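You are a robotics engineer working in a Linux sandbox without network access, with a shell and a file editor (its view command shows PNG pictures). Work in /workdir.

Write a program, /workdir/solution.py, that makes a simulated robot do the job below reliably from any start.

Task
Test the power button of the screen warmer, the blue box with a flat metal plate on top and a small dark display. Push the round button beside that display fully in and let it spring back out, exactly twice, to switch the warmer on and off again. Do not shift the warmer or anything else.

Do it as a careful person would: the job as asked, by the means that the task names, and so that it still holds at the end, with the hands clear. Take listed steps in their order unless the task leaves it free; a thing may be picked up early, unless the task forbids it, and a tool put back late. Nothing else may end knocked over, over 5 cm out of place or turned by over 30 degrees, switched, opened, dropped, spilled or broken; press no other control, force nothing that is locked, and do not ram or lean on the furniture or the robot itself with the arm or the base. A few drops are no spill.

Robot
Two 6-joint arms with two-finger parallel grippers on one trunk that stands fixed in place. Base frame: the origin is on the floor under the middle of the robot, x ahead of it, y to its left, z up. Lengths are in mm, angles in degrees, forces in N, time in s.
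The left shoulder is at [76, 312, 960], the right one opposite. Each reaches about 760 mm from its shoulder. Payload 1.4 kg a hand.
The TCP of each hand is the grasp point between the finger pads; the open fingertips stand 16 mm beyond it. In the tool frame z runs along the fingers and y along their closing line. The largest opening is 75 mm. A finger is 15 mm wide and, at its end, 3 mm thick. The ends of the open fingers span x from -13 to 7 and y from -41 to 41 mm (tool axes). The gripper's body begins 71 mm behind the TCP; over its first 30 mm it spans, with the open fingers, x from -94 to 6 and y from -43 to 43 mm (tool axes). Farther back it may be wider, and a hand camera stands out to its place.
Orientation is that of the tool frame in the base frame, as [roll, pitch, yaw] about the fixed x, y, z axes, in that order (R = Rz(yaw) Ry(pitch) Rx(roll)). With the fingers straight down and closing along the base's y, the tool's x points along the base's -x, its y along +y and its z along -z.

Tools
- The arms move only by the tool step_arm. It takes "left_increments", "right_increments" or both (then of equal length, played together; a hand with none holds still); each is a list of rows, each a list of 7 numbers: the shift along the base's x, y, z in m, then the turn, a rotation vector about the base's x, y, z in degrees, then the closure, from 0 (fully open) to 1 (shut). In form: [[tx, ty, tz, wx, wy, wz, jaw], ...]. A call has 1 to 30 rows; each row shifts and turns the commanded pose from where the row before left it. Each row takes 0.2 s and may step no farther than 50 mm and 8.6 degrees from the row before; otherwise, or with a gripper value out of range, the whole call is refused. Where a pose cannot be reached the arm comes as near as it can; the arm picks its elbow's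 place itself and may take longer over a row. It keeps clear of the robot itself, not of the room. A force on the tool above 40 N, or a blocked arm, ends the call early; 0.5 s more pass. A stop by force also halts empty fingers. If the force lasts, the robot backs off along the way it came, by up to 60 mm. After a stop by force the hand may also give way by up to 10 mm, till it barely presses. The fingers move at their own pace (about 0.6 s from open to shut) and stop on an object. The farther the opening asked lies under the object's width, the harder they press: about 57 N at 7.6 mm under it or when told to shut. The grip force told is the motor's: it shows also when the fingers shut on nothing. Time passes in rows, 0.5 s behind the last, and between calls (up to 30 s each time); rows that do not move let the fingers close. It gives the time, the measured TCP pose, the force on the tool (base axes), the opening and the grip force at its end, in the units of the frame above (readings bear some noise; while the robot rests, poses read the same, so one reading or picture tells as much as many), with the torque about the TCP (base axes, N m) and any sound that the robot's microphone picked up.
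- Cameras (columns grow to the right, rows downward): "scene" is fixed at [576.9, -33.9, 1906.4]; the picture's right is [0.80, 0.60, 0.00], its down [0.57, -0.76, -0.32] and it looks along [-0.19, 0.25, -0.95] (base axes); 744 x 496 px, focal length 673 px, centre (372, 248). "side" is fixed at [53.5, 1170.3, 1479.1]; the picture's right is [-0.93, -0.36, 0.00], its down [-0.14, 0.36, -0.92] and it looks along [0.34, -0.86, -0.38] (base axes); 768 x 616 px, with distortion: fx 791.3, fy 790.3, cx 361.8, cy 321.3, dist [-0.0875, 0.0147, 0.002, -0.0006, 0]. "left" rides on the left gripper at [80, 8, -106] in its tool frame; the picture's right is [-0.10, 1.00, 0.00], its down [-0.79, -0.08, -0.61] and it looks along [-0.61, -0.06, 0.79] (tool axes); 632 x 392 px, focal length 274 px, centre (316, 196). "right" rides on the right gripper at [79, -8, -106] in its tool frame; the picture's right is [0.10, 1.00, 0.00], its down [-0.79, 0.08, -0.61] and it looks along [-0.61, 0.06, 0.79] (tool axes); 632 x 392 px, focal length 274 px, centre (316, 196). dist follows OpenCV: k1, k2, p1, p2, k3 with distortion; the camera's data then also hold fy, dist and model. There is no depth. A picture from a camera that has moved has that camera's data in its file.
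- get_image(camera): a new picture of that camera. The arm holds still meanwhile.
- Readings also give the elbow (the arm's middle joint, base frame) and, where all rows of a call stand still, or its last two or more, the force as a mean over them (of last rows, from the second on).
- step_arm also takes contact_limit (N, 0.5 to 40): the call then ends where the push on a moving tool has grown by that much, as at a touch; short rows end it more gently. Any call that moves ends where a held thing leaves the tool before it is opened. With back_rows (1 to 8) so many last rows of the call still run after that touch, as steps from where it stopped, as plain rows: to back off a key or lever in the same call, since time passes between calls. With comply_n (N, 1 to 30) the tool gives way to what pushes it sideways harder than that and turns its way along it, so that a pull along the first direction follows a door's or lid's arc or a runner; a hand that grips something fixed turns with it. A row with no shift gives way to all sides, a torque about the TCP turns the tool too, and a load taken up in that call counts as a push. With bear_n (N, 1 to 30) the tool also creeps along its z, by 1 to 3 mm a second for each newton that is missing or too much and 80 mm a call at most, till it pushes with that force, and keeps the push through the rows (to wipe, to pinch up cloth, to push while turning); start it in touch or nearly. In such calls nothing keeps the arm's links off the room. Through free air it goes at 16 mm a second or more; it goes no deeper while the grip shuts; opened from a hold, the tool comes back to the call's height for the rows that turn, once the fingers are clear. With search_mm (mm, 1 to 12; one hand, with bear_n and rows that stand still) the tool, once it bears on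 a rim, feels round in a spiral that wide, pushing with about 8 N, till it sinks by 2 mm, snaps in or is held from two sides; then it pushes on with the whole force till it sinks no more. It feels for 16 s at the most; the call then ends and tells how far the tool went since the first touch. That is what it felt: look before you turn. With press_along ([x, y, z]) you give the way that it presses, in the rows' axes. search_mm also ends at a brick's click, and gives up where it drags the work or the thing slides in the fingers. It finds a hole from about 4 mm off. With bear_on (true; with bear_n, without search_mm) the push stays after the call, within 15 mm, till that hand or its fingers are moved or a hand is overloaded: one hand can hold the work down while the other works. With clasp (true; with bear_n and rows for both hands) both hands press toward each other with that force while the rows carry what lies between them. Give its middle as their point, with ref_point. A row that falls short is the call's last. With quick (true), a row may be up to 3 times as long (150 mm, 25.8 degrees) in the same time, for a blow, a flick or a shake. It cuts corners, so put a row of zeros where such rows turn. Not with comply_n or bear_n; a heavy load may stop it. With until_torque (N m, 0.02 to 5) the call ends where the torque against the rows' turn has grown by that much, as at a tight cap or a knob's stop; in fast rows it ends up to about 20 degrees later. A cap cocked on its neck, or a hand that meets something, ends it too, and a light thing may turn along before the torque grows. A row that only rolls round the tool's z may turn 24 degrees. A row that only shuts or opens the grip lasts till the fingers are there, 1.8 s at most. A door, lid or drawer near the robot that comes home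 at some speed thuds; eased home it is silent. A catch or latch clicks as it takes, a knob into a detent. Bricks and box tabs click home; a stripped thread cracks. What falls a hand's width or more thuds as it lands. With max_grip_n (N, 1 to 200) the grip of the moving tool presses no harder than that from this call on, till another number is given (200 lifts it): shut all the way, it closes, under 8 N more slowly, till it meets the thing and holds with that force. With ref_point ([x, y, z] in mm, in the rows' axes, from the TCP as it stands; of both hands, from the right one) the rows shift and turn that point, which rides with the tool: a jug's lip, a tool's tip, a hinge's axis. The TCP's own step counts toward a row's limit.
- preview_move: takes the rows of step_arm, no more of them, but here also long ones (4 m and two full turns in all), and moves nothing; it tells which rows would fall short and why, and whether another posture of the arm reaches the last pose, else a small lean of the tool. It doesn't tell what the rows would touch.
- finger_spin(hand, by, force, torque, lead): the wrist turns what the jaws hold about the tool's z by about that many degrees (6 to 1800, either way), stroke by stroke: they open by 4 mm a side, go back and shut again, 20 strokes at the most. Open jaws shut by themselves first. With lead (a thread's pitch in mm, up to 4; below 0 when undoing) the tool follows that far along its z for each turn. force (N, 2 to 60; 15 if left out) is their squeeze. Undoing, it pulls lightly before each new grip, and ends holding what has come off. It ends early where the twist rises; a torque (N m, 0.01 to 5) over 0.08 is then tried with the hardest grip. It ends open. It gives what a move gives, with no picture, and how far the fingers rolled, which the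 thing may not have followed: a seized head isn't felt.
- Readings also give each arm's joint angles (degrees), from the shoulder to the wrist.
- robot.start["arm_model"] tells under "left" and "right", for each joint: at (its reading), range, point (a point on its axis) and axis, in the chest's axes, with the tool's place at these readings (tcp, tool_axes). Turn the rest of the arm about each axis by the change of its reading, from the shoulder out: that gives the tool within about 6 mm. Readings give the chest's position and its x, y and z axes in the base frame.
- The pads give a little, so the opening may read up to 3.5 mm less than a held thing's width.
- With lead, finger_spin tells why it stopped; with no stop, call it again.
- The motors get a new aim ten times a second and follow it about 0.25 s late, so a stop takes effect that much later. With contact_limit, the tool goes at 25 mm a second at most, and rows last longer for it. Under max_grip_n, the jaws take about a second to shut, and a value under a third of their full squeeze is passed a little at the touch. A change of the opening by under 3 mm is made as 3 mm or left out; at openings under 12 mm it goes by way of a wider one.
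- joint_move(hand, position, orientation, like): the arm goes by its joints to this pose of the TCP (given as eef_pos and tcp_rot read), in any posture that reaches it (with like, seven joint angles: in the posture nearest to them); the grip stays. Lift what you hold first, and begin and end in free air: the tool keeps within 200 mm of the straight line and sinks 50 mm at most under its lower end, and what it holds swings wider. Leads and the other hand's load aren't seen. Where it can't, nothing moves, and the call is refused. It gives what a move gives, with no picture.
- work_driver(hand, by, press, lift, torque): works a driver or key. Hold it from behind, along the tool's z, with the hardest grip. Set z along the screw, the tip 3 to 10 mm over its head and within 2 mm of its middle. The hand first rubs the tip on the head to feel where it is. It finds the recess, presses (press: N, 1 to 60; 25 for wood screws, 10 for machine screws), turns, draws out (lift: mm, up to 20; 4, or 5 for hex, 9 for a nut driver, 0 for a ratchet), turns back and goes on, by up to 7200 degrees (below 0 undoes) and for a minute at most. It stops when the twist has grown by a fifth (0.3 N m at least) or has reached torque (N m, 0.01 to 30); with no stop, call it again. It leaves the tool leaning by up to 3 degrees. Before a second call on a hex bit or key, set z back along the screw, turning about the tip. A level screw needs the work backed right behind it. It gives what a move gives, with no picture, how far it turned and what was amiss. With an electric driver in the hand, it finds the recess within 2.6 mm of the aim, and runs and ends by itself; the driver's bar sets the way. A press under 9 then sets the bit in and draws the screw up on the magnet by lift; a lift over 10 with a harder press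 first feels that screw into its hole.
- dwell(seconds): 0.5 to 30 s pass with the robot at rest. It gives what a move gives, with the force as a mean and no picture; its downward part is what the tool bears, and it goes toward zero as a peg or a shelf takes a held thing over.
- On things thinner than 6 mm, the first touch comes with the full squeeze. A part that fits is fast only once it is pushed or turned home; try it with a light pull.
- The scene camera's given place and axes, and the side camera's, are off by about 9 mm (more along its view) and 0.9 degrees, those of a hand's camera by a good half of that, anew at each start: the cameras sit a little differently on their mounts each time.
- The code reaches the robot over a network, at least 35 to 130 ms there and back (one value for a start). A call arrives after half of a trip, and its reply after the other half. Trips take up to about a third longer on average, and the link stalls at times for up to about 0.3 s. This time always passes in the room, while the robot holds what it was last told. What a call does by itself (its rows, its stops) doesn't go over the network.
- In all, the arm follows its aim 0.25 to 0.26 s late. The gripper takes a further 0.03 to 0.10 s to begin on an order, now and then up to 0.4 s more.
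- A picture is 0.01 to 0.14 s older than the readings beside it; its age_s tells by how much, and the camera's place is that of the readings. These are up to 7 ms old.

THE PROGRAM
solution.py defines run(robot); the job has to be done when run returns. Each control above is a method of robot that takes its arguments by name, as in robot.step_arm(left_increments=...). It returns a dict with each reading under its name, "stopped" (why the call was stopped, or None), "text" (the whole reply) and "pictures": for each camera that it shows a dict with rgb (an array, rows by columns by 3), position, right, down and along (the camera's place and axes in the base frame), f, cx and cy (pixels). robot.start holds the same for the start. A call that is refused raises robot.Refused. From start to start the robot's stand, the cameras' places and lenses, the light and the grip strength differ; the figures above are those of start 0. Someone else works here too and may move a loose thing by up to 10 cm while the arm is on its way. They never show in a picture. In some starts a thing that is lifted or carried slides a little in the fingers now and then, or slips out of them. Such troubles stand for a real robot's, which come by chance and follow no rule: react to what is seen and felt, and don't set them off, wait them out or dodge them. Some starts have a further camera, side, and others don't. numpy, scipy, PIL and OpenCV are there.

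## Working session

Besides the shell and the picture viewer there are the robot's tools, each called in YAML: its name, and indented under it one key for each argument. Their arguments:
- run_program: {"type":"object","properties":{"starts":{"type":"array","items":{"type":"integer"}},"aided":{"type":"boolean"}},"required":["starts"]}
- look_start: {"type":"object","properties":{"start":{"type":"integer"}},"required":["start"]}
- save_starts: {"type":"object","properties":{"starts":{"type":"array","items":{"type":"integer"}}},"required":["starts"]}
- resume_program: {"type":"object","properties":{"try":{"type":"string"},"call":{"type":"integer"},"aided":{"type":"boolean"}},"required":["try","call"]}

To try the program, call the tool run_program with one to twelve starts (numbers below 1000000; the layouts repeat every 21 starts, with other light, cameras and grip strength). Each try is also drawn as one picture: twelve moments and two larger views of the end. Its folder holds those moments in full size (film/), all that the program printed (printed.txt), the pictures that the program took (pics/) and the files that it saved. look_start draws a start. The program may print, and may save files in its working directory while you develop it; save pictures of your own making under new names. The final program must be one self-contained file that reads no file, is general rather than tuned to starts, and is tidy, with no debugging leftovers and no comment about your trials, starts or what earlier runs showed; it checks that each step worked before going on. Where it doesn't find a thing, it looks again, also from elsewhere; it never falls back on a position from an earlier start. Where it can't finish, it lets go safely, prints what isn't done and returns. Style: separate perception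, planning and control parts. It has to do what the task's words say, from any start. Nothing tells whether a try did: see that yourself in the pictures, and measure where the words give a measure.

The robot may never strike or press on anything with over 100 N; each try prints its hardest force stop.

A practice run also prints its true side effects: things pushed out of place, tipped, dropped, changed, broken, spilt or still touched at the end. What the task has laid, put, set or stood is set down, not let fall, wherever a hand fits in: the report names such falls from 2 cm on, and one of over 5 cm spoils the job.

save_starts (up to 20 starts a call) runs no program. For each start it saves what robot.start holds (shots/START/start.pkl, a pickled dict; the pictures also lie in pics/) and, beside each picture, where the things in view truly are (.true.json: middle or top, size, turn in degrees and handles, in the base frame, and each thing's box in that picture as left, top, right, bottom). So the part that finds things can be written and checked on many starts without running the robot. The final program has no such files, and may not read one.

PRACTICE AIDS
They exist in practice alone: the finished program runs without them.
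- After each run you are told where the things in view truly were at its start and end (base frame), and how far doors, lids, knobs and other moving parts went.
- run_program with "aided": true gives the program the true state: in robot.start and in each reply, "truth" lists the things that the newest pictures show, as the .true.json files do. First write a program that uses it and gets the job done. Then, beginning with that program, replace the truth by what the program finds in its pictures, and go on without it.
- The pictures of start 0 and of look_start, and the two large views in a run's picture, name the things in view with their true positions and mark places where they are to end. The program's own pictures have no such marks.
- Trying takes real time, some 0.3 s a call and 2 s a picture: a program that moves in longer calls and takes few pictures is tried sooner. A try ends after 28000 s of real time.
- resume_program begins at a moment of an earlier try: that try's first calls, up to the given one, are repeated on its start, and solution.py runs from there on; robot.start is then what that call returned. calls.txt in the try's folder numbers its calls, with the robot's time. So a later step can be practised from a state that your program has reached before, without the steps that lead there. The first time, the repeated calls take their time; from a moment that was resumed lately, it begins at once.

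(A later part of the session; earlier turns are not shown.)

```bash
cd /workdir && ls -d runs/017_* | OMP_NUM_THREADS=1 xargs -P 2 -n 1 python dev/replay2.py; ls runs | head -40 | tr '\n' ' '; echo; ls dev; for d in runs/00[1-5]_*; do echo "== $d"; head -c 2500 $d/printed.txt; done | cut -c1-170 | head -150
```

```text
017_start154909 2 l0 P(0.92,l1,y-1.7,z-0.2) P(0.94,l1,y-1.3,z-0.1) l1 P(0.84,l0,y-1.8,z-0.6) P(0.91,l0,y-1.8,z-0.6) l0 end travel -0.18
017_start10505 2 l0 P(0.96,l1,y-0.7,z-1.3) P(0.95,l1,y0.2,z0.3) l1 P(0.99,l0,y-1.9,z-0.1) P(0.93,l0,y-1.4,z0.2) l0 end travel -0.08
017_start32707 2 l0 P(0.88,l1,y-1.4,z-0.0) P(0.86,l1,y-0.4,z-0.6) l1 P(0.83,l0,y-0.2,z1.2) P(0.81,l0,y0.3,z1.1) l0 end travel -0.24
017_start21606 2 l0 P(0.92,l1,y0.3,z2.1) P(0.94,l1,y1.0,z-0.1) l1 P(0.95,l0,y0.7,z2.3) P(0.96,l0,y1.1,z-0.4) l0 end travel -0.17
017_start43808 2 l0 P(1.06,l1,y0.2,z0.1) P(1.15,l1,y0.2,z0.0) l1 P(1.03,l0,y0.7,z-0.4) P(1.14,l0,y0.4,z-0.5) l0 end travel 0.13
017_start465010 2 l0 P(0.73,l1,y-1.4,z1.5) P(0.87,l1,y-1.4,z1.5) l1 P(0.85,l0,y-1.0,z1.7) P(0.88,l0,y-1.5,z1.2) l0 end travel -0.10
017_start6101 2 l0 P(0.99,l1,y-1.9,z1.5) P(0.98,l1,y-1.1,z-0.8) l1 P(1.05,l0,y-2.2,z1.5) P(0.99,l0,y-1.4,z-1.9) l0 end travel -0.10
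017_start576111 2 l0 P(0.83,l1,y0.2,z2.2) P(0.98,l1,y0.1,z1.4) P(0.97,l1,y0.6,z0.1) l1 P(0.98,l0,y0.7,z2.4) P(0.92,l0,y1.0,z2.6) l0 end travel -0.09
017_start687212 2 l0 P(0.94,l1,y0.8,z-0.9) P(0.97,l1,y0.1,z-2.3) l1 P(0.95,l0,y1.0,z1.4) P(0.95,l0,y1.0,z-0.6) l0 end travel -0.04
017_start7202 2 l0 P(0.84,l1,y0.3,z-1.2) P(0.82,l1,y1.0,z-0.8) l1 P(0.82,l0,y-1.9,z-2.8) P(0.78,l0,y-0.4,z-1.9) l0 end travel -0.12
017_start8303 2 l0 P(0.88,l1,y2.2,z2.2) P(0.95,l1,y1.1,z-1.3) l1 P(0.97,l0,y-0.5,z-1.9) P(0.92,l0,y0.2,z-0.3) l0 end travel -0.09
017_start9404 2 l0 P(0.87,l1,y-0.6,z1.5) P(0.87,l1,y-0.0,z0.8) l1 P(0.90,l0,y-0.7,z2.3) P(0.86,l0,y-1.5,z-1.1) l0 end travel -0.04
003_start0 004_start0 004_start3 005_start0 006_start0 007_start0 008_start0 008_start1 008_start2 009_start1 009_start3 009_start4 010_start10 010_start12 010_start13 010_start15 010_start22 010_start31 010_start6 010_start7 011_start1 011_start14 011_start21 011_start22 011_start5 011_start9 012_start6 012_start7 012_start8 013_start105 013_start1635 013_start211 013_start2741 013_start317 013_start3847 013_start423 013_start4953 013_start529 013_start60059 013_start70165 
ba.py
base.py
cand.py
casts.py
cmpseed.py
crop.py
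ends.py
exp1.py
exp2.py
fault.py
ft.py
ftest.py
glide.py
kin.py
lost4581.png
main.py
main_016.py
main_v13.py
marg.py
off.py
perc.py
reach.py
reach2.py
replay.py
replay2.py
sheet.py
slowrel.py
st.py
summ.py
t1.py
t2.py
t3.py
tr.py
why.py
wrap.py
zoom.py
== runs/003_start0
left cmd [ 234.6  460.4 1085.4] err [  0.2  -0.1 -50. ] [0. 0. 0.] F [1.1, -0.3, 0.2] None [-36.2, 1.2, 0.0, 90.8, 88.3, 90.3, -35.6] []
time_s: 1.3
left_eef_pos: [234.8, 460.3, 1035.4]
left_tcp_rot: [179.9, -0.4, -179.5]
left_force: [1.1, -0.3, 0.2]
left_moment: [0.01, 0.02, -0.04]
left_gripper_width: 0.0
left_grasp_force: 44.4
left_joint angles: [-36.2, 1.2, 0.0, 90.8, 88.3, 90.3, -35.6]
left_elbow: [81.0, 315.0, 1224.1]
left hand out of reach, approached as far as the arm can: row 1 (row 1: joint 4 at its end (1 is at the shoulder); short by 25.0 mm and 0.0 degrees)
right_eef_pos: [397.9, -297.2, 884.3]
right_tcp_rot: [179.6, 0.2, -179.5]
right_force: [-0.1, 0.1, 0.3]
right_moment: [0.02, -0.02, 0.02]
right_gripper_width: 75.0
right_grasp_force: 0.1
right_joint angles: [0.3, 26.8, 0.0, 93.3, 59.7, 89.6, -0.2]
right_elbow: [199.1, -299.0, 1196.1]
left joints allow a turn about the tool's z of: [10.0, 0.0]
chest position: [0.1, -0.0, 960.2]
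chest axes: [[1.0, 0.0, 0.0], [0.0, 1.0, 0.0], [0.0, 0.0, 1.0]]
left cmd [ 450.  122. 1078.] err [ -3.8   2.6 -51.5] [ 0.4  0.7 -0.1] F [-1.7, 1.8, -1.3] None [28.0, 4.5, 0.0, 97.5, 35.2, 102.5, 12.8] []
taken
dict_keys(['stopped', 'text', 'taken', 'truth', 'pictures'])
left cmd [520. 107. 998.] err [ -4.9   1.  -50.4] [0.1 0.5 0.3] F [-4.1, 1.4, -0.4] None [25.6, 21.0, 0.0, 95.5, 20.2, 101.0, 11.5] []
left cmd [580.  97. 968.] err [ -4.4   0.8 -48.4] [0.  0.5 0.3] F [-5.6, 1.5, -0.5] None [23.5, 35.4, 0.0, 80.4, 20.6, 99.6, 10.0] []
left cmd [610.  92. 953.] err [ -1.1   0.2 -45.4] [-0.3 -0.4  0.4] F [-5.5, 2.8, -0.5] None [22.6, 43.2, 0.0, 70.6, 21.6, 99.0, 9.3] []
right cmd [ 397.9 -297.5 1104.3] err [ -0.6   0.3 -93.6] [-0.1 -0.6  0.1] F [-4.2, -0.5, -1.7] None [0.3, 24.9, 0.0, 66.9, 87.4, 89.7, -0.2] []
right cmd [ 580. -108. 1098.] err [-113.5 -121.2  -90.8] [-10.9  10.8 -56.4] F [-11.4, -2.3, -6.9] None [9.0, 37.0, 0.0, 48.0, 86.7, 81.9, -22.9] []
right cmd [580. -28. 998.] err [-117.  -158.5  -44.6] [ -8.5  19.2 -56.9] F [-5.6, -13.6, 18.9] None [11.9, 27.9, 0.0, 75.6, 60.9, 78.7, -6.2] []
== runs/004_start0
PREVIEW {'stopped': None, 'text': 'every row is in reach', 'every row is in reach': ''}
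left cmd [ 400.  300. 1090.] err [-0.9  1.9 -0.2] [ 0.1  0.5 -0.1] F [2.2, 1.2, 1.3] None [-5.4, -11.6, 0.0, 98.0, 51.0, 75.8, -14.9]
left cmd [ 470.  220. 1090.] err [-5.2  2.  -1.5] [ 0.   0.8 -0.3] F [-4.0, 1.2, -3.6] None [9.7, 3.0, 0.0, 85.2, 47.7, 85.9, -3.9]
left cmd [ 470.  220. 1090.] err [-4.3  1.4 -0.6] [-0.2  0.6 -0.1] F [-1.2, 1.4, -1.4] None [9.7, 3.0, 0.0, 85.2, 47.5, 86.0, -3.6]
left cmd [ 540.  122. 1038.] err [-1.1  0.8  6.6] [-0.7 -0.3  0.2] F [-0.2, 0.3, 1.6] None [23.6, 13.8, 0.0, 90.8, 19.9, 93.2, -27.2]
left cmd [567.9 106.9 998.9] err [-3.6  2.9  0.4] [-0.4  0.5 -0. ] F [-3.7, 2.6, -0.8] None [27.6, 23.2, 0.0, 89.0, 14.6, 104.2, -34.0]
left cmd [597.9  91.9 978.9] err [-4.3  2.1  0.8] [-0.3  0.6 -0. ] F [-5.2, 3.9, -0.1] None [27.6, 31.4, 0.0, 81.4, 14.0, 104.3, -34.0]
left cmd [622.9  81.9 963.9] err [-4.6  1.3  1.5] [-0.2  0.3  0. ] F [-5.2, 2.4, 0.0] None [27.5, 38.2, 0.0, 73.8, 14.6, 104.4, -34.2]
left cmd [567.9 106.9 998.9] err [ 4.  -0.8  0.2] [-0.7 -0.5 -0.2] F [4.0, -1.1, 0.9] None [27.6, 24.4, 0.0, 88.1, 13.1, 104.2, -34.3]
left cmd [567.5 106.5 998.4] err [ 0.7  1.3 -4.5] [0.1 0.7 0. ] F [5.0, -3.5, 1.5] None [28.7, 24.2, 0.0, 90.3, 12.7, 105.4, -48.5]
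left cmd [597.5  91.5 978.4] err [-4.5  2.9 -0.5] [0.2 0.6 0.1] F [-4.6, 1.4, -1.0] None [28.7, 31.2, 0.0, 83.6, 12.5, 105.5, -48.6]
left cmd [622.5  81.5 963.4] err [-4.9  1.1  2. ] [0.1 0.3 0.1] F [-5.4, 1.8, 0.2] None [28.6, 38.0, 0.0, 75.9, 13.0, 105.5, -48.8]
left cmd [567.5 106.5 998.4] err [ 3.7 -0.3  0.4] [-0.4 -0.5 -0.2] F [4.0, -2.4, -0.7] None [28.8, 24.1, 0.0, 90.2, 11.6, 105.4, -48.9]
left cmd [566.6 108.6 997.2] err [-0.2 -1.  -4.8] [0.2 0.5 0.3] F [3.4, -2.7, 0.6] None [27.4, 19.9, 0.0, 101.4, 4.4, 96.5, -85.3]
left cmd [596.6  93.6 977.2] err [-3.6  0.9  1.3] [-0.2  0.2  0.2] F [-4.4, 2.0, -0.8] None [27.3, 26.8, 0.0, 95.1, 3.5, 96.2, -85.4]
left cmd [621.6  83.6 962.2] err [-3.4  0.7  2.6] [-0.2  0.2  0.2] F [-5.1, 2.0, -0.1] None [27.0, 33.5, 0.0, 88.0, 3.8, 96.0, -85.5]
left cmd [566.6 108.6 997.2] err [ 4.  -0.7  0.4] [-0.5 -0.4 -0. ] F [3.8, -1.7, -0.3] None [27.0, 19.9, 0.0, 100.9, 3.9, 95.9, -85.6]
left cmd [ 540.  122. 1038.] err [ 0.1 -1.  -6.6] [0.5 0.6 0.1] F [0.2, -0.9, -2.3] None [20.8, 15.6, 0.0, 89.8, 20.4, 91.1, 0.4]
left cmd [ 598.4   86.2 1028.6] err [-3.7  2.4  0.9] [0.2 0.5 0.1] F [-3.1, 2.2, -0.4] None [22.1, 26.6, 0.0, 78.7, 15.2, 92.2, 1.3]
left cmd== runs/004_start3
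PREVIEW {'stopped': None, 'text': 'every row is in reach', 'every row is in reach': ''}
left cmd [ 400.  300. 1090.] err [ 0.8 -0.1 -0.9] [ 0.1  0.5 -0. ] F [1.4, 1.6, 2.0] None [-4.9, -11.3, 0.0, 98.0, 50.6, 76.2, -14.5]
left cmd [ 470.  220. 1090.] err [-2.8  1.8 -0.5] [ 0.2  0.4 -0.1] F [-3.6, 1.4, -3.7] None [9.8, 3.2, 0.0, 84.9, 47.4, 86.3, -3.8]
left cmd [ 470.  220. 1090.] err [-2.   1.5  0.3] [ 0.2  0.1 -0.1] F [-2.8, 1.3, -1.4] None [9.8, 3.2, 0.0, 84.9, 47.2, 86.4, -3.8]
left cmd [ 540.  122. 1038.] err [-1.6  1.9  6.1] [-0.6 -0.1  0.4] F [0.1, 0.0, 1.7] None [23.5, 13.7, 0.0, 91.0, 20.0, 93.2, -27.1]
left cmd [567.9 106.9 998.9] err [-4.3  2.3  1.4] [-0.2  0.3  0.2] F [-3.4, 3.0, -0.5] None [27.8, 23.0, 0.0, 89.1, 14.5, 104.7, -33.9]
left cmd [597.9  91.9 978.9] err [-4.1  1.1  4.1] [-0.4  0.1  0.3] F [-5.3, 3.7, -0.6] None [27.8, 31.3, 0.0, 81.0, 14.2, 104.7, -33.9]
left cmd [622.9  81.9 963.9] err [-1.9 -0.7  4.9] [-0.6 -0.5  0.2] F [-5.0, 3.4, -1.5] None [27.6, 38.5, 0.0, 73.1, 14.1, 104.7, -34.1]
left cmd [567.9 106.9 998.9] err [ 3.9 -2.  -0.8] [-0.2  0.1  0.1] F [5.1, -2.0, 0.6] None [27.8, 25.0, 0.0, 86.9, 14.4, 104.7, -34.1]
left cmd [567.5 106.5 998.4] err [ 1.9 -0.4 -2.8] [-0.3  0.7  0.2] F [4.4, -1.9, 1.0] None [28.8, 24.5, 0.0, 89.6, 13.1, 105.4, -48.1]
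left cmd [597.5  91.5 978.4] err [-1.6  0.3  3.3] [-0.5  0.2  0.3] F [-4.7, 3.0, -1.6] None [28.8, 31.6, 0.0, 82.4, 12.7, 105.5, -48.1]
left cmd [622.5  81.5 963.4] err [-3.5 -0.7  5.4] [-0.6 -0.2  0.3] F [-4.6, 3.4, -1.6] None [28.7, 37.9, 0.0, 75.5, 12.7, 105.5, -48.3]
left cmd [567.5 106.5 998.4] err [ 0.7 -0.4 -4.2] [0.1 0.7 0.1] F [5.2, -1.7, 1.1] None [29.0, 24.4, 0.0, 90.0, 12.9, 105.6, -48.3]
left cmd [566.6 108.6 997.2] err [ 1.9 -1.5 -5.1] [0.1 0.9 0.2] F [3.1, -2.3, 0.4] None [27.3, 20.4, 0.0, 100.5, 5.3, 96.2, -85.3]
left cmd [596.6  93.6 977.2] err [-2.4  1.2  0.9] [-0.   0.5  0.2] F [-8.0, 4.2, -1.6] None [27.2, 27.1, 0.0, 94.4, 4.2, 96.2, -85.4]
left cmd [621.6  83.6 962.2] err [-2.8  1.3  2.5] [-0.1  0.3  0.3] F [-4.4, 2.3, 1.1] None [26.9, 33.6, 0.0, 87.8, 4.0, 96.0, -85.5]
left cmd [566.6 108.6 997.2] err [ 3.5 -1.1 -0.5] [-0.2 -0.   0.1] F [3.4, -1.5, 1.0] None [27.1, 20.0, 0.0, 100.7, 4.4, 96.0, -85.6]
left cmd [ 540.  122. 1038.] err [ 0.2 -1.  -7.3] [ 0.6  0.7 -0.2] F [0.5, -0.4, -1.9] None [20.7, 15.7, 0.0, 89.6, 20.6, 90.8, 0.2]
left cmd [ 598.4   86.2 1028.6] err [-2.   2.2  2.3] [ 0.1  0.3 -0.2] F [-4.3, 2.9, -1.3] None [21.9, 26.8, 0.0, 78.2, 15.3, 91.7, 1.0== runs/005_start0
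PREVIEW {'stopped': None, 'text': 'every row is in reach', 'every row is in reach': ''}
left cmd [ 440.  240. 1090.] err [-1.4  0.4  4.1] [-0.3 -0.2 -0.2] F [0.2, 1.0, 1.1] None [5.2, -6.0, 0.0, 94.8, 43.9, 78.7, -10.0]
left cmd [ 440.  240. 1090.] err [-0.8  1.1  2.9] [-0.1 -0.3  0. ] F [-0.3, -0.4, 0.3] None [5.2, -5.9, 0.0, 95.0, 43.5, 79.0, -10.0]
[ -1.39 -18.09 139.5 ] [ -0.91 -16.14 141.81]
left cmd [539.  101.4 985.1] err [-2.6  2.7 -0.2] [-0.4  0.6  0.2] F [-2.2, 2.1, -0.4] None [28.6, 16.8, 0.0, 102.1, 10.9, 95.0, -71.4]
Traceback (most recent call last):
  File "solution.py", line 234, in run
    L.go(st['t']+st['R'].apply(g)-R.apply([6,0,16]), R); print('e',look())
                                                                   ~~~~^^
  File "solution.py", line 227, in look
    assert r['support']>0.7, r['support']
           ^^^^^^^^^^^^^^^^
AssertionError: 0.6304347826086957
```

View /workdir/runs/017_start465010/film.png

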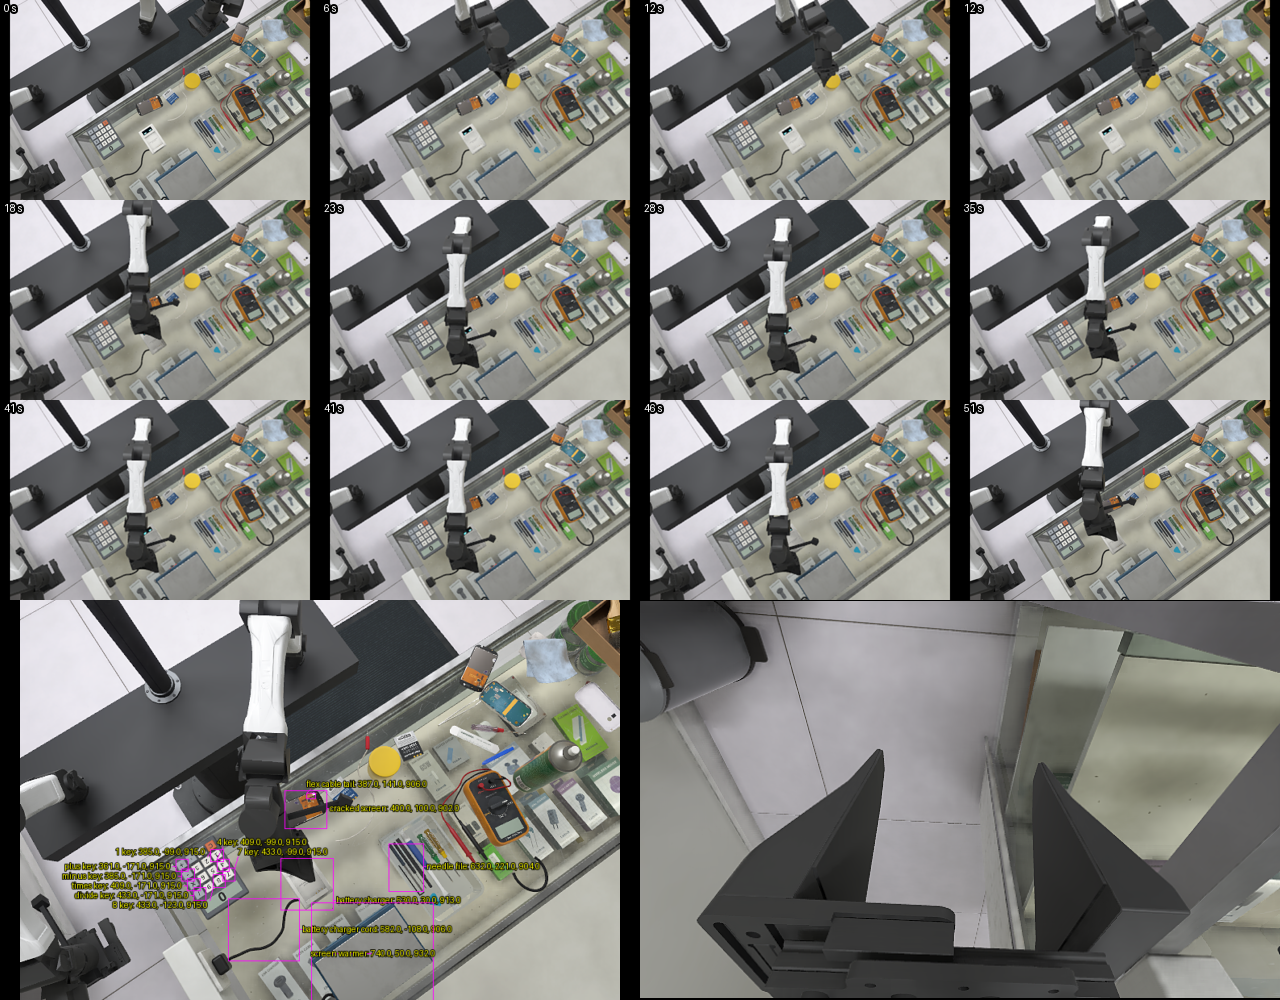

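```bash
cd /workdir && for d in runs/006_* runs/007_*; do echo "== $d"; grep -v "^left cmd" $d/printed.txt | cut -c1-230 | tail -48; done; cmp dev/main.py solution.py && cmp solution.py runs/017_start6101/solution.py && echo "solution.py is the tested file"; grep -nE "open\(|truth|np\.load|pickle|imwrite|\.save\(" solution.py
```

```text
== runs/006_start0
PREVIEW {'stopped': None, 'text': 'every row is in reach', 'every row is in reach': ''}
[ -1.4  -18.09 139.5 ] [ -0.91 -16.14 141.81]
e [-108.98   64.62   60.12]
e [-61.57  35.42  20.  ]
e [-35.18   9.57  12.53]
e [-28.02   3.56  -0.49]
e [-17.96  -1.41   2.4 ]
e [-13.92  -3.    -0.16]
e [-6.61  2.3   0.02]
0 e [-6.34  2.49  0.15] ring [-0.05 34.68] read [ 0.49 -1.61  6.36] F [-6.3, 2.5, -0.4] now -0.0 [740.0, 150.0, 932.0] -90.0 None []
1 e [-5.39  2.06 -0.22] ring [-0.05 34.98] read [ 0.99 -1.51  5.96] F [-7.9, 3.0, -1.1] now -0.0 [740.0, 150.0, 932.0] -90.0 None []
2 e [-3.88  2.85 -0.62] ring [-0.05 35.27] read [ 2.69 -1.01  5.86] F [-6.6, 1.6, -1.6] now -0.0 [740.0, 150.0, 932.0] -90.0 None []
3 e [-3.59  2.86 -1.25] ring [-0.15 31.93] read [ 2.99 -1.01  5.26] F [-6.5, 2.5, 0.1] now -0.0 [740.0, 150.0, 932.0] -90.0 None []
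4 e [-3.51  2.86 -2.56] ring [-0.1  34.61] read [ 3.29 -1.01  3.76] F [-7.4, 2.9, 0.1] now 0.0 [740.0, 150.0, 932.0] -90.0 None []
5 e [-3.41  2.48 -2.85] ring [-0.05 32.88] read [ 3.39 -1.21  3.76] F [-7.2, 3.2, 0.0] now 0.0 [740.0, 150.0, 932.0] -90.0 None []
6 e [-2.89  2.01 -4.41] ring [ 0.45 36.45] read [ 3.69 -1.51  2.56] F [-6.4, 1.4, 0.4] now 0.5 [740.0, 150.0, 932.0] -90.0 None ['heard: click']
7 e [-2.39  1.63 -5.6 ] ring [ 0.8  36.02] read [ 4.39 -1.51  1.36] F [-7.6, 2.3, 0.1] now 0.9 [740.0, 150.0, 932.0] -90.0 None []
8 e [-2.39  1.86 -6.03] ring [ 0.9  42.46] read [ 4.49 -1.61  0.96] F [-7.8, 1.9, 0.1] now 1.0 [740.0, 150.0, 932.0] -90.0 None []
9 e [-2.27  1.15 -9.  ] ring [ 0.9  34.84] read [ 4.39 -2.01 -1.44] F [-5.2, 1.5, 0.2] now 1.0 [740.0, 150.0, 932.0] -90.0 None []
10 e [-2.38  0.97 -9.32] ring [ 0.85 37.3 ] read [ 4.49 -2.31 -1.94] F [-9.1, 1.9, -0.4] now 1.0 [740.0, 150.0, 932.0] -90.0 None []
11 e [ -2.28   0.64 -11.17] ring [-0.1  35.79] read [ 4.69 -2.51 -3.64] F [-9.4, 2.6, -0.1] now -0.0 [740.0, 150.0, 932.0] -90.0 None []
12 e [ -2.27   0.47 -12.71] ring [-0.1  34.61] read [ 4.49 -2.61 -4.94] F [-9.6, 2.5, -0.6] now -0.0 [740.0, 150.0, 932.0] -90.0 None []
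13 e [ -2.4    0.1  -13.69] ring [-0.15 35.44] read [ 4.59 -3.01 -5.94] F [-9.8, 1.8, -1.0] now -0.0 [740.0, 150.0, 932.0] -90.0 None []
14 e [ -2.38  -0.24 -15.95] ring [-0.15 35.96] read [ 4.69 -3.21 -7.94] F [-9.4, 2.3, 0.2] now -0.0 [740.0, 150.0, 932.0] -90.0 None []
15 e [ -2.39  -0.47 -16.6 ] ring [-0.15 38.1 ] read [ 4.69 -3.41 -8.44] F [-10.1, 2.7, -1.0] now -0.0 [740.0, 150.0, 932.0] -90.0 None []
16 e [ -2.3   -0.76 -19.4 ] ring [-0.1  35.52] read [  4.59  -3.51 -10.84] F [-9.2, 2.4, 0.1] now -0.0 [740.0, 150.0, 932.0] -90.0 None []
17 e [ -2.4   -0.57 -19.27] ring [-0.15 34.25] read [  4.69  -3.51 -10.74] F [-10.9, 1.8, -0.4] now -0.0 [740.0, 150.0, 932.0] -90.0 None []
18 e [ -2.29  -1.24 -21.05] ring [-0.1 41. ] read [  4.59  -3.91 -12.34] F [-11.4, 2.6, -1.4] now -0.0 [740.0, 150.0, 932.0] -90.0 None []
19 e [ -2.28  -1.69 -22.05] ring [-0.1  39.63] read [  4.99  -4.31 -13.24] F [-11.3, 3.0, 0.3] now -0.0 [740.0, 150.0, 932.0] -90.0 None []
20 e [ -1.78  -1.31 -23.38] ring [-0.15 38.47] read [  4.89  -3.81 -14.24] F [-10.4, 2.7, 0.7] now -0.0 [740.0, 150.0, 932.0] -90.0 None []
21 e [ -0.96  -1.54 -24.13] ring [-0.1  38.49] read [  6.09  -4.31 -15.14] F [-11.4, 3.4, 0.0] now -0.0 [740.0, 150.0, 932.0] -90.0 None []
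22 e [ -0.99  -1.37 -24.04] ring [-0.15 36.65] read [  6.19  -4.21 -15.04] F [-11.5, 3.1, -1.0] now -0.0 [740.0, 150.0, 932.0] -90.0 None []
23 e [ -0.63  -1.63 -24.55] ring [-0.1  37.93] read [  6.79  -4.71 -15.24] F [-7.6, 2.0, 0.4] now -0.0 [740.0, 150.0, 932.0] -90.0 None []
24 e [ -0.67  -1.5  -24.55] ring [-0.15 37.68] read [  6.99  -4.71 -15.34] F [-12.8, 4.2, -0.2] now -0.0 [740.0, 150.0, 932.0] -90.0 None []
25 e [ -0.59  -1.67 -24.61] ring [-0.15 39.09] read [  7.09  -4.71 -15.34] F [-12.6, 3.7, 0.0] now -0.0 [740.0, 150.0, 932.0] -90.0 None []
0 e [ -0.43  -1.75 -24.81] ring [-0.1  36.34] read [  6.79  -4.61 -15.44] F [-3.4, -1.9, 1.8] now -0.0 []
1 e [  0.66  -2.23 -26.2 ] ring [-0.1  40.12] read [  7.99  -4.71 -16.94] F [1.8, -3.0, 1.1] now -0.0 []
2 e [  0.55  -1.99 -26.08] ring [-0.15 36.88] read [  7.99  -4.71 -17.04] F [3.0, -4.0, 1.5] now -0.0 []
3 e [  0.53  -2.01 -26.07] ring [-0.2  41.24] read [  7.79  -4.71 -17.34] F [6.3, -4.0, 0.1] now -0.0 []
4 e [ -0.23  -0.98 -25.  ] ring [-0.15 42.92] read [  6.69  -3.81 -16.54] F [6.3, -3.6, -0.9] now -0.0 []
5 e [ -1.58   0.23 -23.61] ring [-0.1  43.64] read [  5.09  -2.91 -15.24] F [6.4, -3.2, -1.6] now -0.0 []
6 e [ -3.02   1.39 -18.43] ring [-0.15 38.35] read [  3.59  -1.81 -10.64] F [6.8, -2.2, -0.1] now -0.0 []
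7 e [ -4.99   3.17 -17.57] ring [-0.05 35.38] read [ 0.99 -1.61 -9.74] F [5.5, -3.2, -1.0] now -0.0 []
8 e [ -7.02   4.32 -17.2 ] ring [-0.05 35.02] read [-1.01 -0.71 -9.54] F [6.5, -2.9, -0.9] now -0.0 []
9 e [ -9.4    5.97 -17.56] ring [-0.1  33.41] read [-3.81 -0.11 -9.64] F [6.2, -1.8, -0.5] now -0.0 []
== runs/007_start0
e [-13.76  -2.47  -0.71]
e [-6.87  2.87  0.04]
in 0 cmd [ 1.  -0.9 -0. ] e [-5.86  2.46 -0.21] ring -0.1 read [ 1.1 -0.4 -0.5] F [-6.1, 2.6, -0.5] now -0.0 [670.0, 82.0, 928.0] -90.0 W [680.8  91.2 906.1] []
in 1 cmd [ 2.  -1.7  0.1] e [-4.4   1.94  0.49] ring -0.1 read [ 2.6 -1.   0.1] F [-6.1, 1.6, 0.6] now -0.0 [670.0, 82.0, 928.0] -90.0 W [680.9  91.3 905.9] []
in 2 cmd [ 3.  -2.1 -0.2] e [-3.65  1.6   0.03] ring -0.1 read [ 3.4 -1.5 -0.2] F [-5.7, 2.0, 0.5] now -0.0 [670.0, 82.0, 928.0] -90.0 W [681.   91.  905.9] []
in 3 cmd [ 4.  -2.2  1.1] e [-3.46  1.46 -0.67] ring -0.05 read [ 3.5 -1.6 -0.6] F [-7.4, 2.2, -1.2] now -0.0 [670.0, 82.0, 928.0] -90.0 W [681.1  91.  906.2] []
in 4 cmd [ 5.  -2.2  2.8] e [-3.53  1.35 -1.02] ring -0.05 read [ 3.7 -1.5 -1. ] F [-7.3, 2.3, -0.1] now 0.0 [670.0, 82.0, 928.0] -90.0 W [681.2  91.1 906.1] []
in 5 cmd [ 6.  -2.1  4.6] e [-3.17  0.98 -0.32] ring 0.2 read [ 4.  -1.8  0. ] F [-7.1, 2.6, -0.3] now 0.3 [671.0, 82.0, 928.0] -90.0 W [680.9  91.2 906.3] []
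in 6 cmd [ 7.  -1.8  6. ] e [-2.7   0.32  0.2 ] ring 0.5 read [ 4.5 -2.   0.9] F [-7.4, 2.1, 0.1] now 0.6 [671.0, 82.0, 928.0] -90.0 W [680.9  91.5 906.5] ['heard: click']
in 7 cmd [ 8.  -1.3  7.3] e [-2.26 -0.1   0.7 ] ring 0.9 read [ 4.8 -2.4  1.4] F [-7.0, 3.1, -0.2] now 1.0 [671.0, 82.0, 928.0] -90.0 W [681.   91.7 906.7] []
in 8 cmd [ 8.9 -0.5  8.2] e [-2.12  0.55  0.43] ring 1.0 read [ 4.9 -1.9  1.5] F [-7.3, 1.8, -0.2] now 1.0 [671.0, 82.0, 928.0] -90.0 W [680.7  91.8 907. ] []
in 9 cmd [10.   0.   9.3] e [-2.13  0.34  1.15] ring 1.05 read [ 4.8 -1.7  2.1] F [-8.2, 2.0, -0.4] now 1.0 [671.0, 82.0, 928.0] -90.0 W [680.7  91.7 906.9] []
in 10 cmd [11.   0.6 10. ] e [-2.27  0.7  -0.3 ] ring 0.95 read [ 4.8 -1.3  0.9] F [-9.2, 2.1, 0.0] now 1.0 [671.0, 82.0, 928.0] -90.0 W [680.7  91.8 906.9] []
in 11 cmd [12.   1.  11.5] e [-2.33  0.93 -0.1 ] ring 0.9 read [ 4.9 -1.1  1.3] F [-9.1, 3.7, -0.2] now 1.0 [671.0, 82.0, 928.0] -90.0 W [680.9  91.7 907.3] []
in 12 cmd [13.   1.3 12.8] e [-2.33  1.19  0.15] ring 1.0 read [ 4.9 -1.   1.6] F [-10.0, 2.1, -0.3] now 1.0 [671.0, 82.0, 928.0] -90.0 W [680.8  91.9 907.1] []
in 13 cmd [14.   1.4 14. ] e [-2.24  1.14 -0.5 ] ring 1.0 read [ 4.9 -1.   1.2] F [-9.3, 3.8, -1.7] now 1.0 [671.0, 82.0, 928.0] -90.0 W [681.1  92.  907.3] []
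in 14 cmd [14.9  1.6 15.6] e [-2.37  1.3  -0.37] ring 0.95 read [ 4.9 -0.9  1.4] F [-10.1, 2.4, 0.0] now 1.0 [671.0, 82.0, 928.0] -90.0 W [681.   91.8 907.4] []
in 15 cmd [16.   1.7 17. ] e [-2.15  1.01 -0.52] ring 1.05 read [ 5.  -1.   1.7] F [-10.9, 2.9, -1.3] now 1.0 [671.0, 82.0, 928.0] -90.0 W [680.8  92.  907.6] []
in 16 cmd [17.   1.9 18.6] e [-2.28  1.16 -0.35] ring 1.05 read [ 4.9 -1.   1.9] F [-10.0, 2.4, -0.4] now 1.0 [671.0, 82.0, 928.0] -90.0 W [680.8  92.2 907.6] []
in 17 cmd [18.   2.1 20.1] e [-2.25  1.12 -0.06] ring 1.0 read [ 5.  -1.   2.3] F [-12.4, 2.9, -1.5] now 1.0 [671.0, 82.0, 928.0] -90.0 W [680.6  92.  907.5] []
in 18 cmd [19.   2.3 21.4] e [-2.22  1.02 -0.13] ring 1.05 read [ 5.  -1.1  2.4] F [-11.9, 2.9, -1.0] now 1.0 [671.0, 82.0, 928.0] -90.0 W [680.8  92.1 908. ] []
in 19 cmd [20.   2.5 22.8] e [-2.3   1.03  0.24] ring 0.95 read [ 5.1 -1.1  2.8] F [-12.0, 3.5, 0.0] now 1.0 [672.0, 82.0, 928.0] -90.0 W [680.6  92.3 907.7] []
in 20 cmd [21.   2.7 24. ] e [-2.36  0.97  0.08] ring 1.0 read [ 5.  -1.1  3.2] F [-12.2, 3.0, -0.8] now 1.0 [672.0, 82.0, 928.0] -90.0 W [680.7  92.  907.9] []
in 21 cmd [22.   3.  25.2] e [-2.31  0.94  0.07] ring 1.0 read [ 5.1 -1.1  3.4] F [-12.5, 3.3, -0.9] now 1.0 [672.0, 82.0, 928.0] -90.0 W [680.7  92.  907.9] []
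in 22 cmd [23.   3.2 26.5] e [-2.33  0.91  0.14] ring 1.0 read [ 5.2 -1.   3.7] F [-10.9, 1.9, 0.2] now 1.1 [672.0, 82.0, 928.0] -90.0 W [680.9  92.3 908.3] []
in 23 cmd [24.   3.5 27.7] e [-2.43  0.94  0.11] ring 0.95 read [ 5.3 -1.   3.8] F [-12.8, 3.4, -0.2] now 1.1 [672.0, 82.0, 928.0] -90.0 W [680.9  92.2 908.2] []
in 24 cmd [25.   3.8 29. ] e [-2.34  0.84  0.08] ring 1.0 read [ 5.4 -1.1  3.7] F [-14.0, 4.0, -1.1] now 1.1 [672.0, 82.0, 928.0] -90.0 W [680.8  92.2 908.5] []
in 25 cmd [26.   4.1 30.2] e [-2.42  0.89  0.2 ] ring 1.0 read [ 5.4 -1.1  3.9] F [-14.6, 2.6, -1.8] now 1.1 [672.0, 82.0, 928.0] -90.0 W [680.8  92.3 908.4] []
in 26 cmd [27.   4.3 31.4] e [-2.41  0.9   0.45] ring 0.95 read [ 5.8 -1.2  4.2] F [-15.4, 3.5, -1.3] now 1.1 [672.0, 82.0, 928.0] -90.0 W [681.3  92.1 908.4] []
in 27 cmd [28.   4.5 32.5] e [-2.37  1.    0.86] ring 1.0 read [ 6.3 -1.2  4.8] F [-13.6, 2.9, 0.0] now 1.1 [673.0, 82.0, 928.0] -90.0 W [681.8  91.8 908.9] []
in 28 cmd [29.1  4.7 33.3] e [-2.25  0.87  1.04] ring 1.05 read [ 7.1 -1.6  5.2] F [-13.5, 2.6, -2.4] now 1.1 [673.0, 81.0, 928.0] -90.0 W [682.4  91.8 908.9] []
in 29 cmd [30.1  4.8 34.1] e [-2.28  1.13  2.27] ring 1.0 read [ 8.1 -1.8  6.5] F [-13.1, 2.2, -1.4] now 1.1 [674.0, 81.0, 928.0] -89.0 W [683.3  91.2 909. ] []
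in 30 cmd [31.2  4.9 34.3] e [-2.29  1.07  2.35] ring 1.0 read [ 9.2 -2.1  6.7] F [-14.1, 1.8, -0.9] now 1.1 [675.0, 80.0, 928.0] -89.0 W [684.3  90.8 908.7] []
out 0 cmd [28.   4.3 30.9] e [-2.22  1.03 -0.54] ring 1.05 read [ 8.9 -2.3  4. ] F [-2.6, -2.3, 1.6] now 1.1 [675.0, 80.0, 928.0] -89.0 W [684.1  90.9 908.9] []
out 1 cmd [24.9  3.9 27.4] e [-2.25  1.15 -6.82] ring 1.0 read [ 9.3 -2.1 -2.5] F [0.2, -2.5, 1.5] now 1.0 [675.0, 80.0, 928.0] -89.0 W [684.5  91.  908.8] []
out 2 cmd [21.8  3.4 24. ] e [ -2.2    1.41 -11.77] ring -0.05 read [ 9.3 -1.8 -7.6] F [3.5, -3.2, 0.9] now -0.0 [674.0, 80.0, 928.0] -89.0 W [684.9  90.8 908.6] []
out 3 cmd [18.7  2.9 20.6] e [ -2.08   2.15 -13.1 ] ring -0.0 read [ 9.2 -1.3 -9.4] F [3.2, -3.2, 0.2] now -0.0 [674.0, 80.0, 928.0] -89.0 W [684.7  91.  908.5] []
out 4 cmd [15.6  2.5 17.1] e [ -2.43   3.75 -12.63] ring -0.1 read [ 9.1 -0.2 -9.6] F [4.5, -1.9, -0.6] now -0.0 [674.0, 80.0, 928.0] -89.0 W [685.1  90.3 907.8] []
out 5 cmd [12.5  2.  13.7] e [ -2.35   4.62 -11.22] ring -0.1 read [ 9.1  0.6 -8.5] F [5.5, -3.5, -0.3] now -0.0 [674.0, 80.0, 928.0] -89.0 W [684.7  90.3 907.8] []
out 6 cmd [ 9.4  1.5 10.3] e [ -2.32   6.05 -11.43] ring -0.1 read [ 8.6  1.2 -9.2] F [5.6, -2.9, 0.1] now -0.0 [674.0, 80.0, 928.0] -89.0 W [684.8  89.5 907.6] []
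out 7 cmd [6.2 1.  6.8] e [ -2.67   7.35 -10.21] ring -0.05 read [ 7.8  1.4 -8.4] F [6.6, -3.5, 0.1] now -0.0 [674.0, 80.0, 928.0] -89.0 W [684.   88.1 907.1] []
out 8 cmd [3.1 0.5 3.4] e [ -5.61   9.16 -14.09] ring -0.1 read [  4.4   2.3 -12.6] F [5.3, -1.2, -0.3] now -0.0 [674.0, 80.0, 928.0] -89.0 W [684.   87.4 907. ] []
out 9 cmd [-0.  0. -0.] e [ -7.85   9.5  -16.47] ring -0.1 read [  2.5   2.4 -15.4] F [6.4, -2.2, -0.2] now -0.0 [674.0, 80.0, 928.0] -89.0 W [684.2  87.5 906.9] []
out 10 cmd [-3. -0. -0.] e [-11.17   8.73 -16.66] ring -0.05 read [ -0.6   1.7 -15.6] F [6.7, -2.1, -0.8] now -0.0 [674.0, 80.0, 928.0] -89.0 W [684.4  87.2 906.4] []
out 11 cmd [-6.  0. -0.] e [-14.05   8.93 -16.08] ring -0.05 read [ -3.5   2.  -15.4] F [6.2, -1.3, -0.5] now -0.0 [674.0, 80.0, 928.0] -89.0 W [684.1  87.1 906. ] []
out 12 cmd [-9. -0. -0.] e [-16.68   9.85 -15.91] ring -0.1 read [ -6.1   2.6 -15.5] F [7.2, -2.0, -0.2] now -0.0 [674.0, 80.0, 928.0] -89.0 W [684.1  86.9 906. ] []
out 13 cmd [-12.   0.  -0.] e [-20.14   9.28 -15.46] ring -0.1 read [ -9.8   2.1 -15.3] F [4.7, -1.3, -1.3] now -0.0 [674.0, 80.0, 928.0] -89.0 W [684.2  87.3 905.7] []
out 14 cmd [-15.   0.  -0.] e [-22.52   8.41 -14.48] ring -0.05 read [-12.4   1.2 -14.6] F [5.3, -2.0, -1.0] now -0.0 [674.0, 80.0, 928.0] -89.0 W [684.   87.1 905.2] []
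solution.py is the tested file
```

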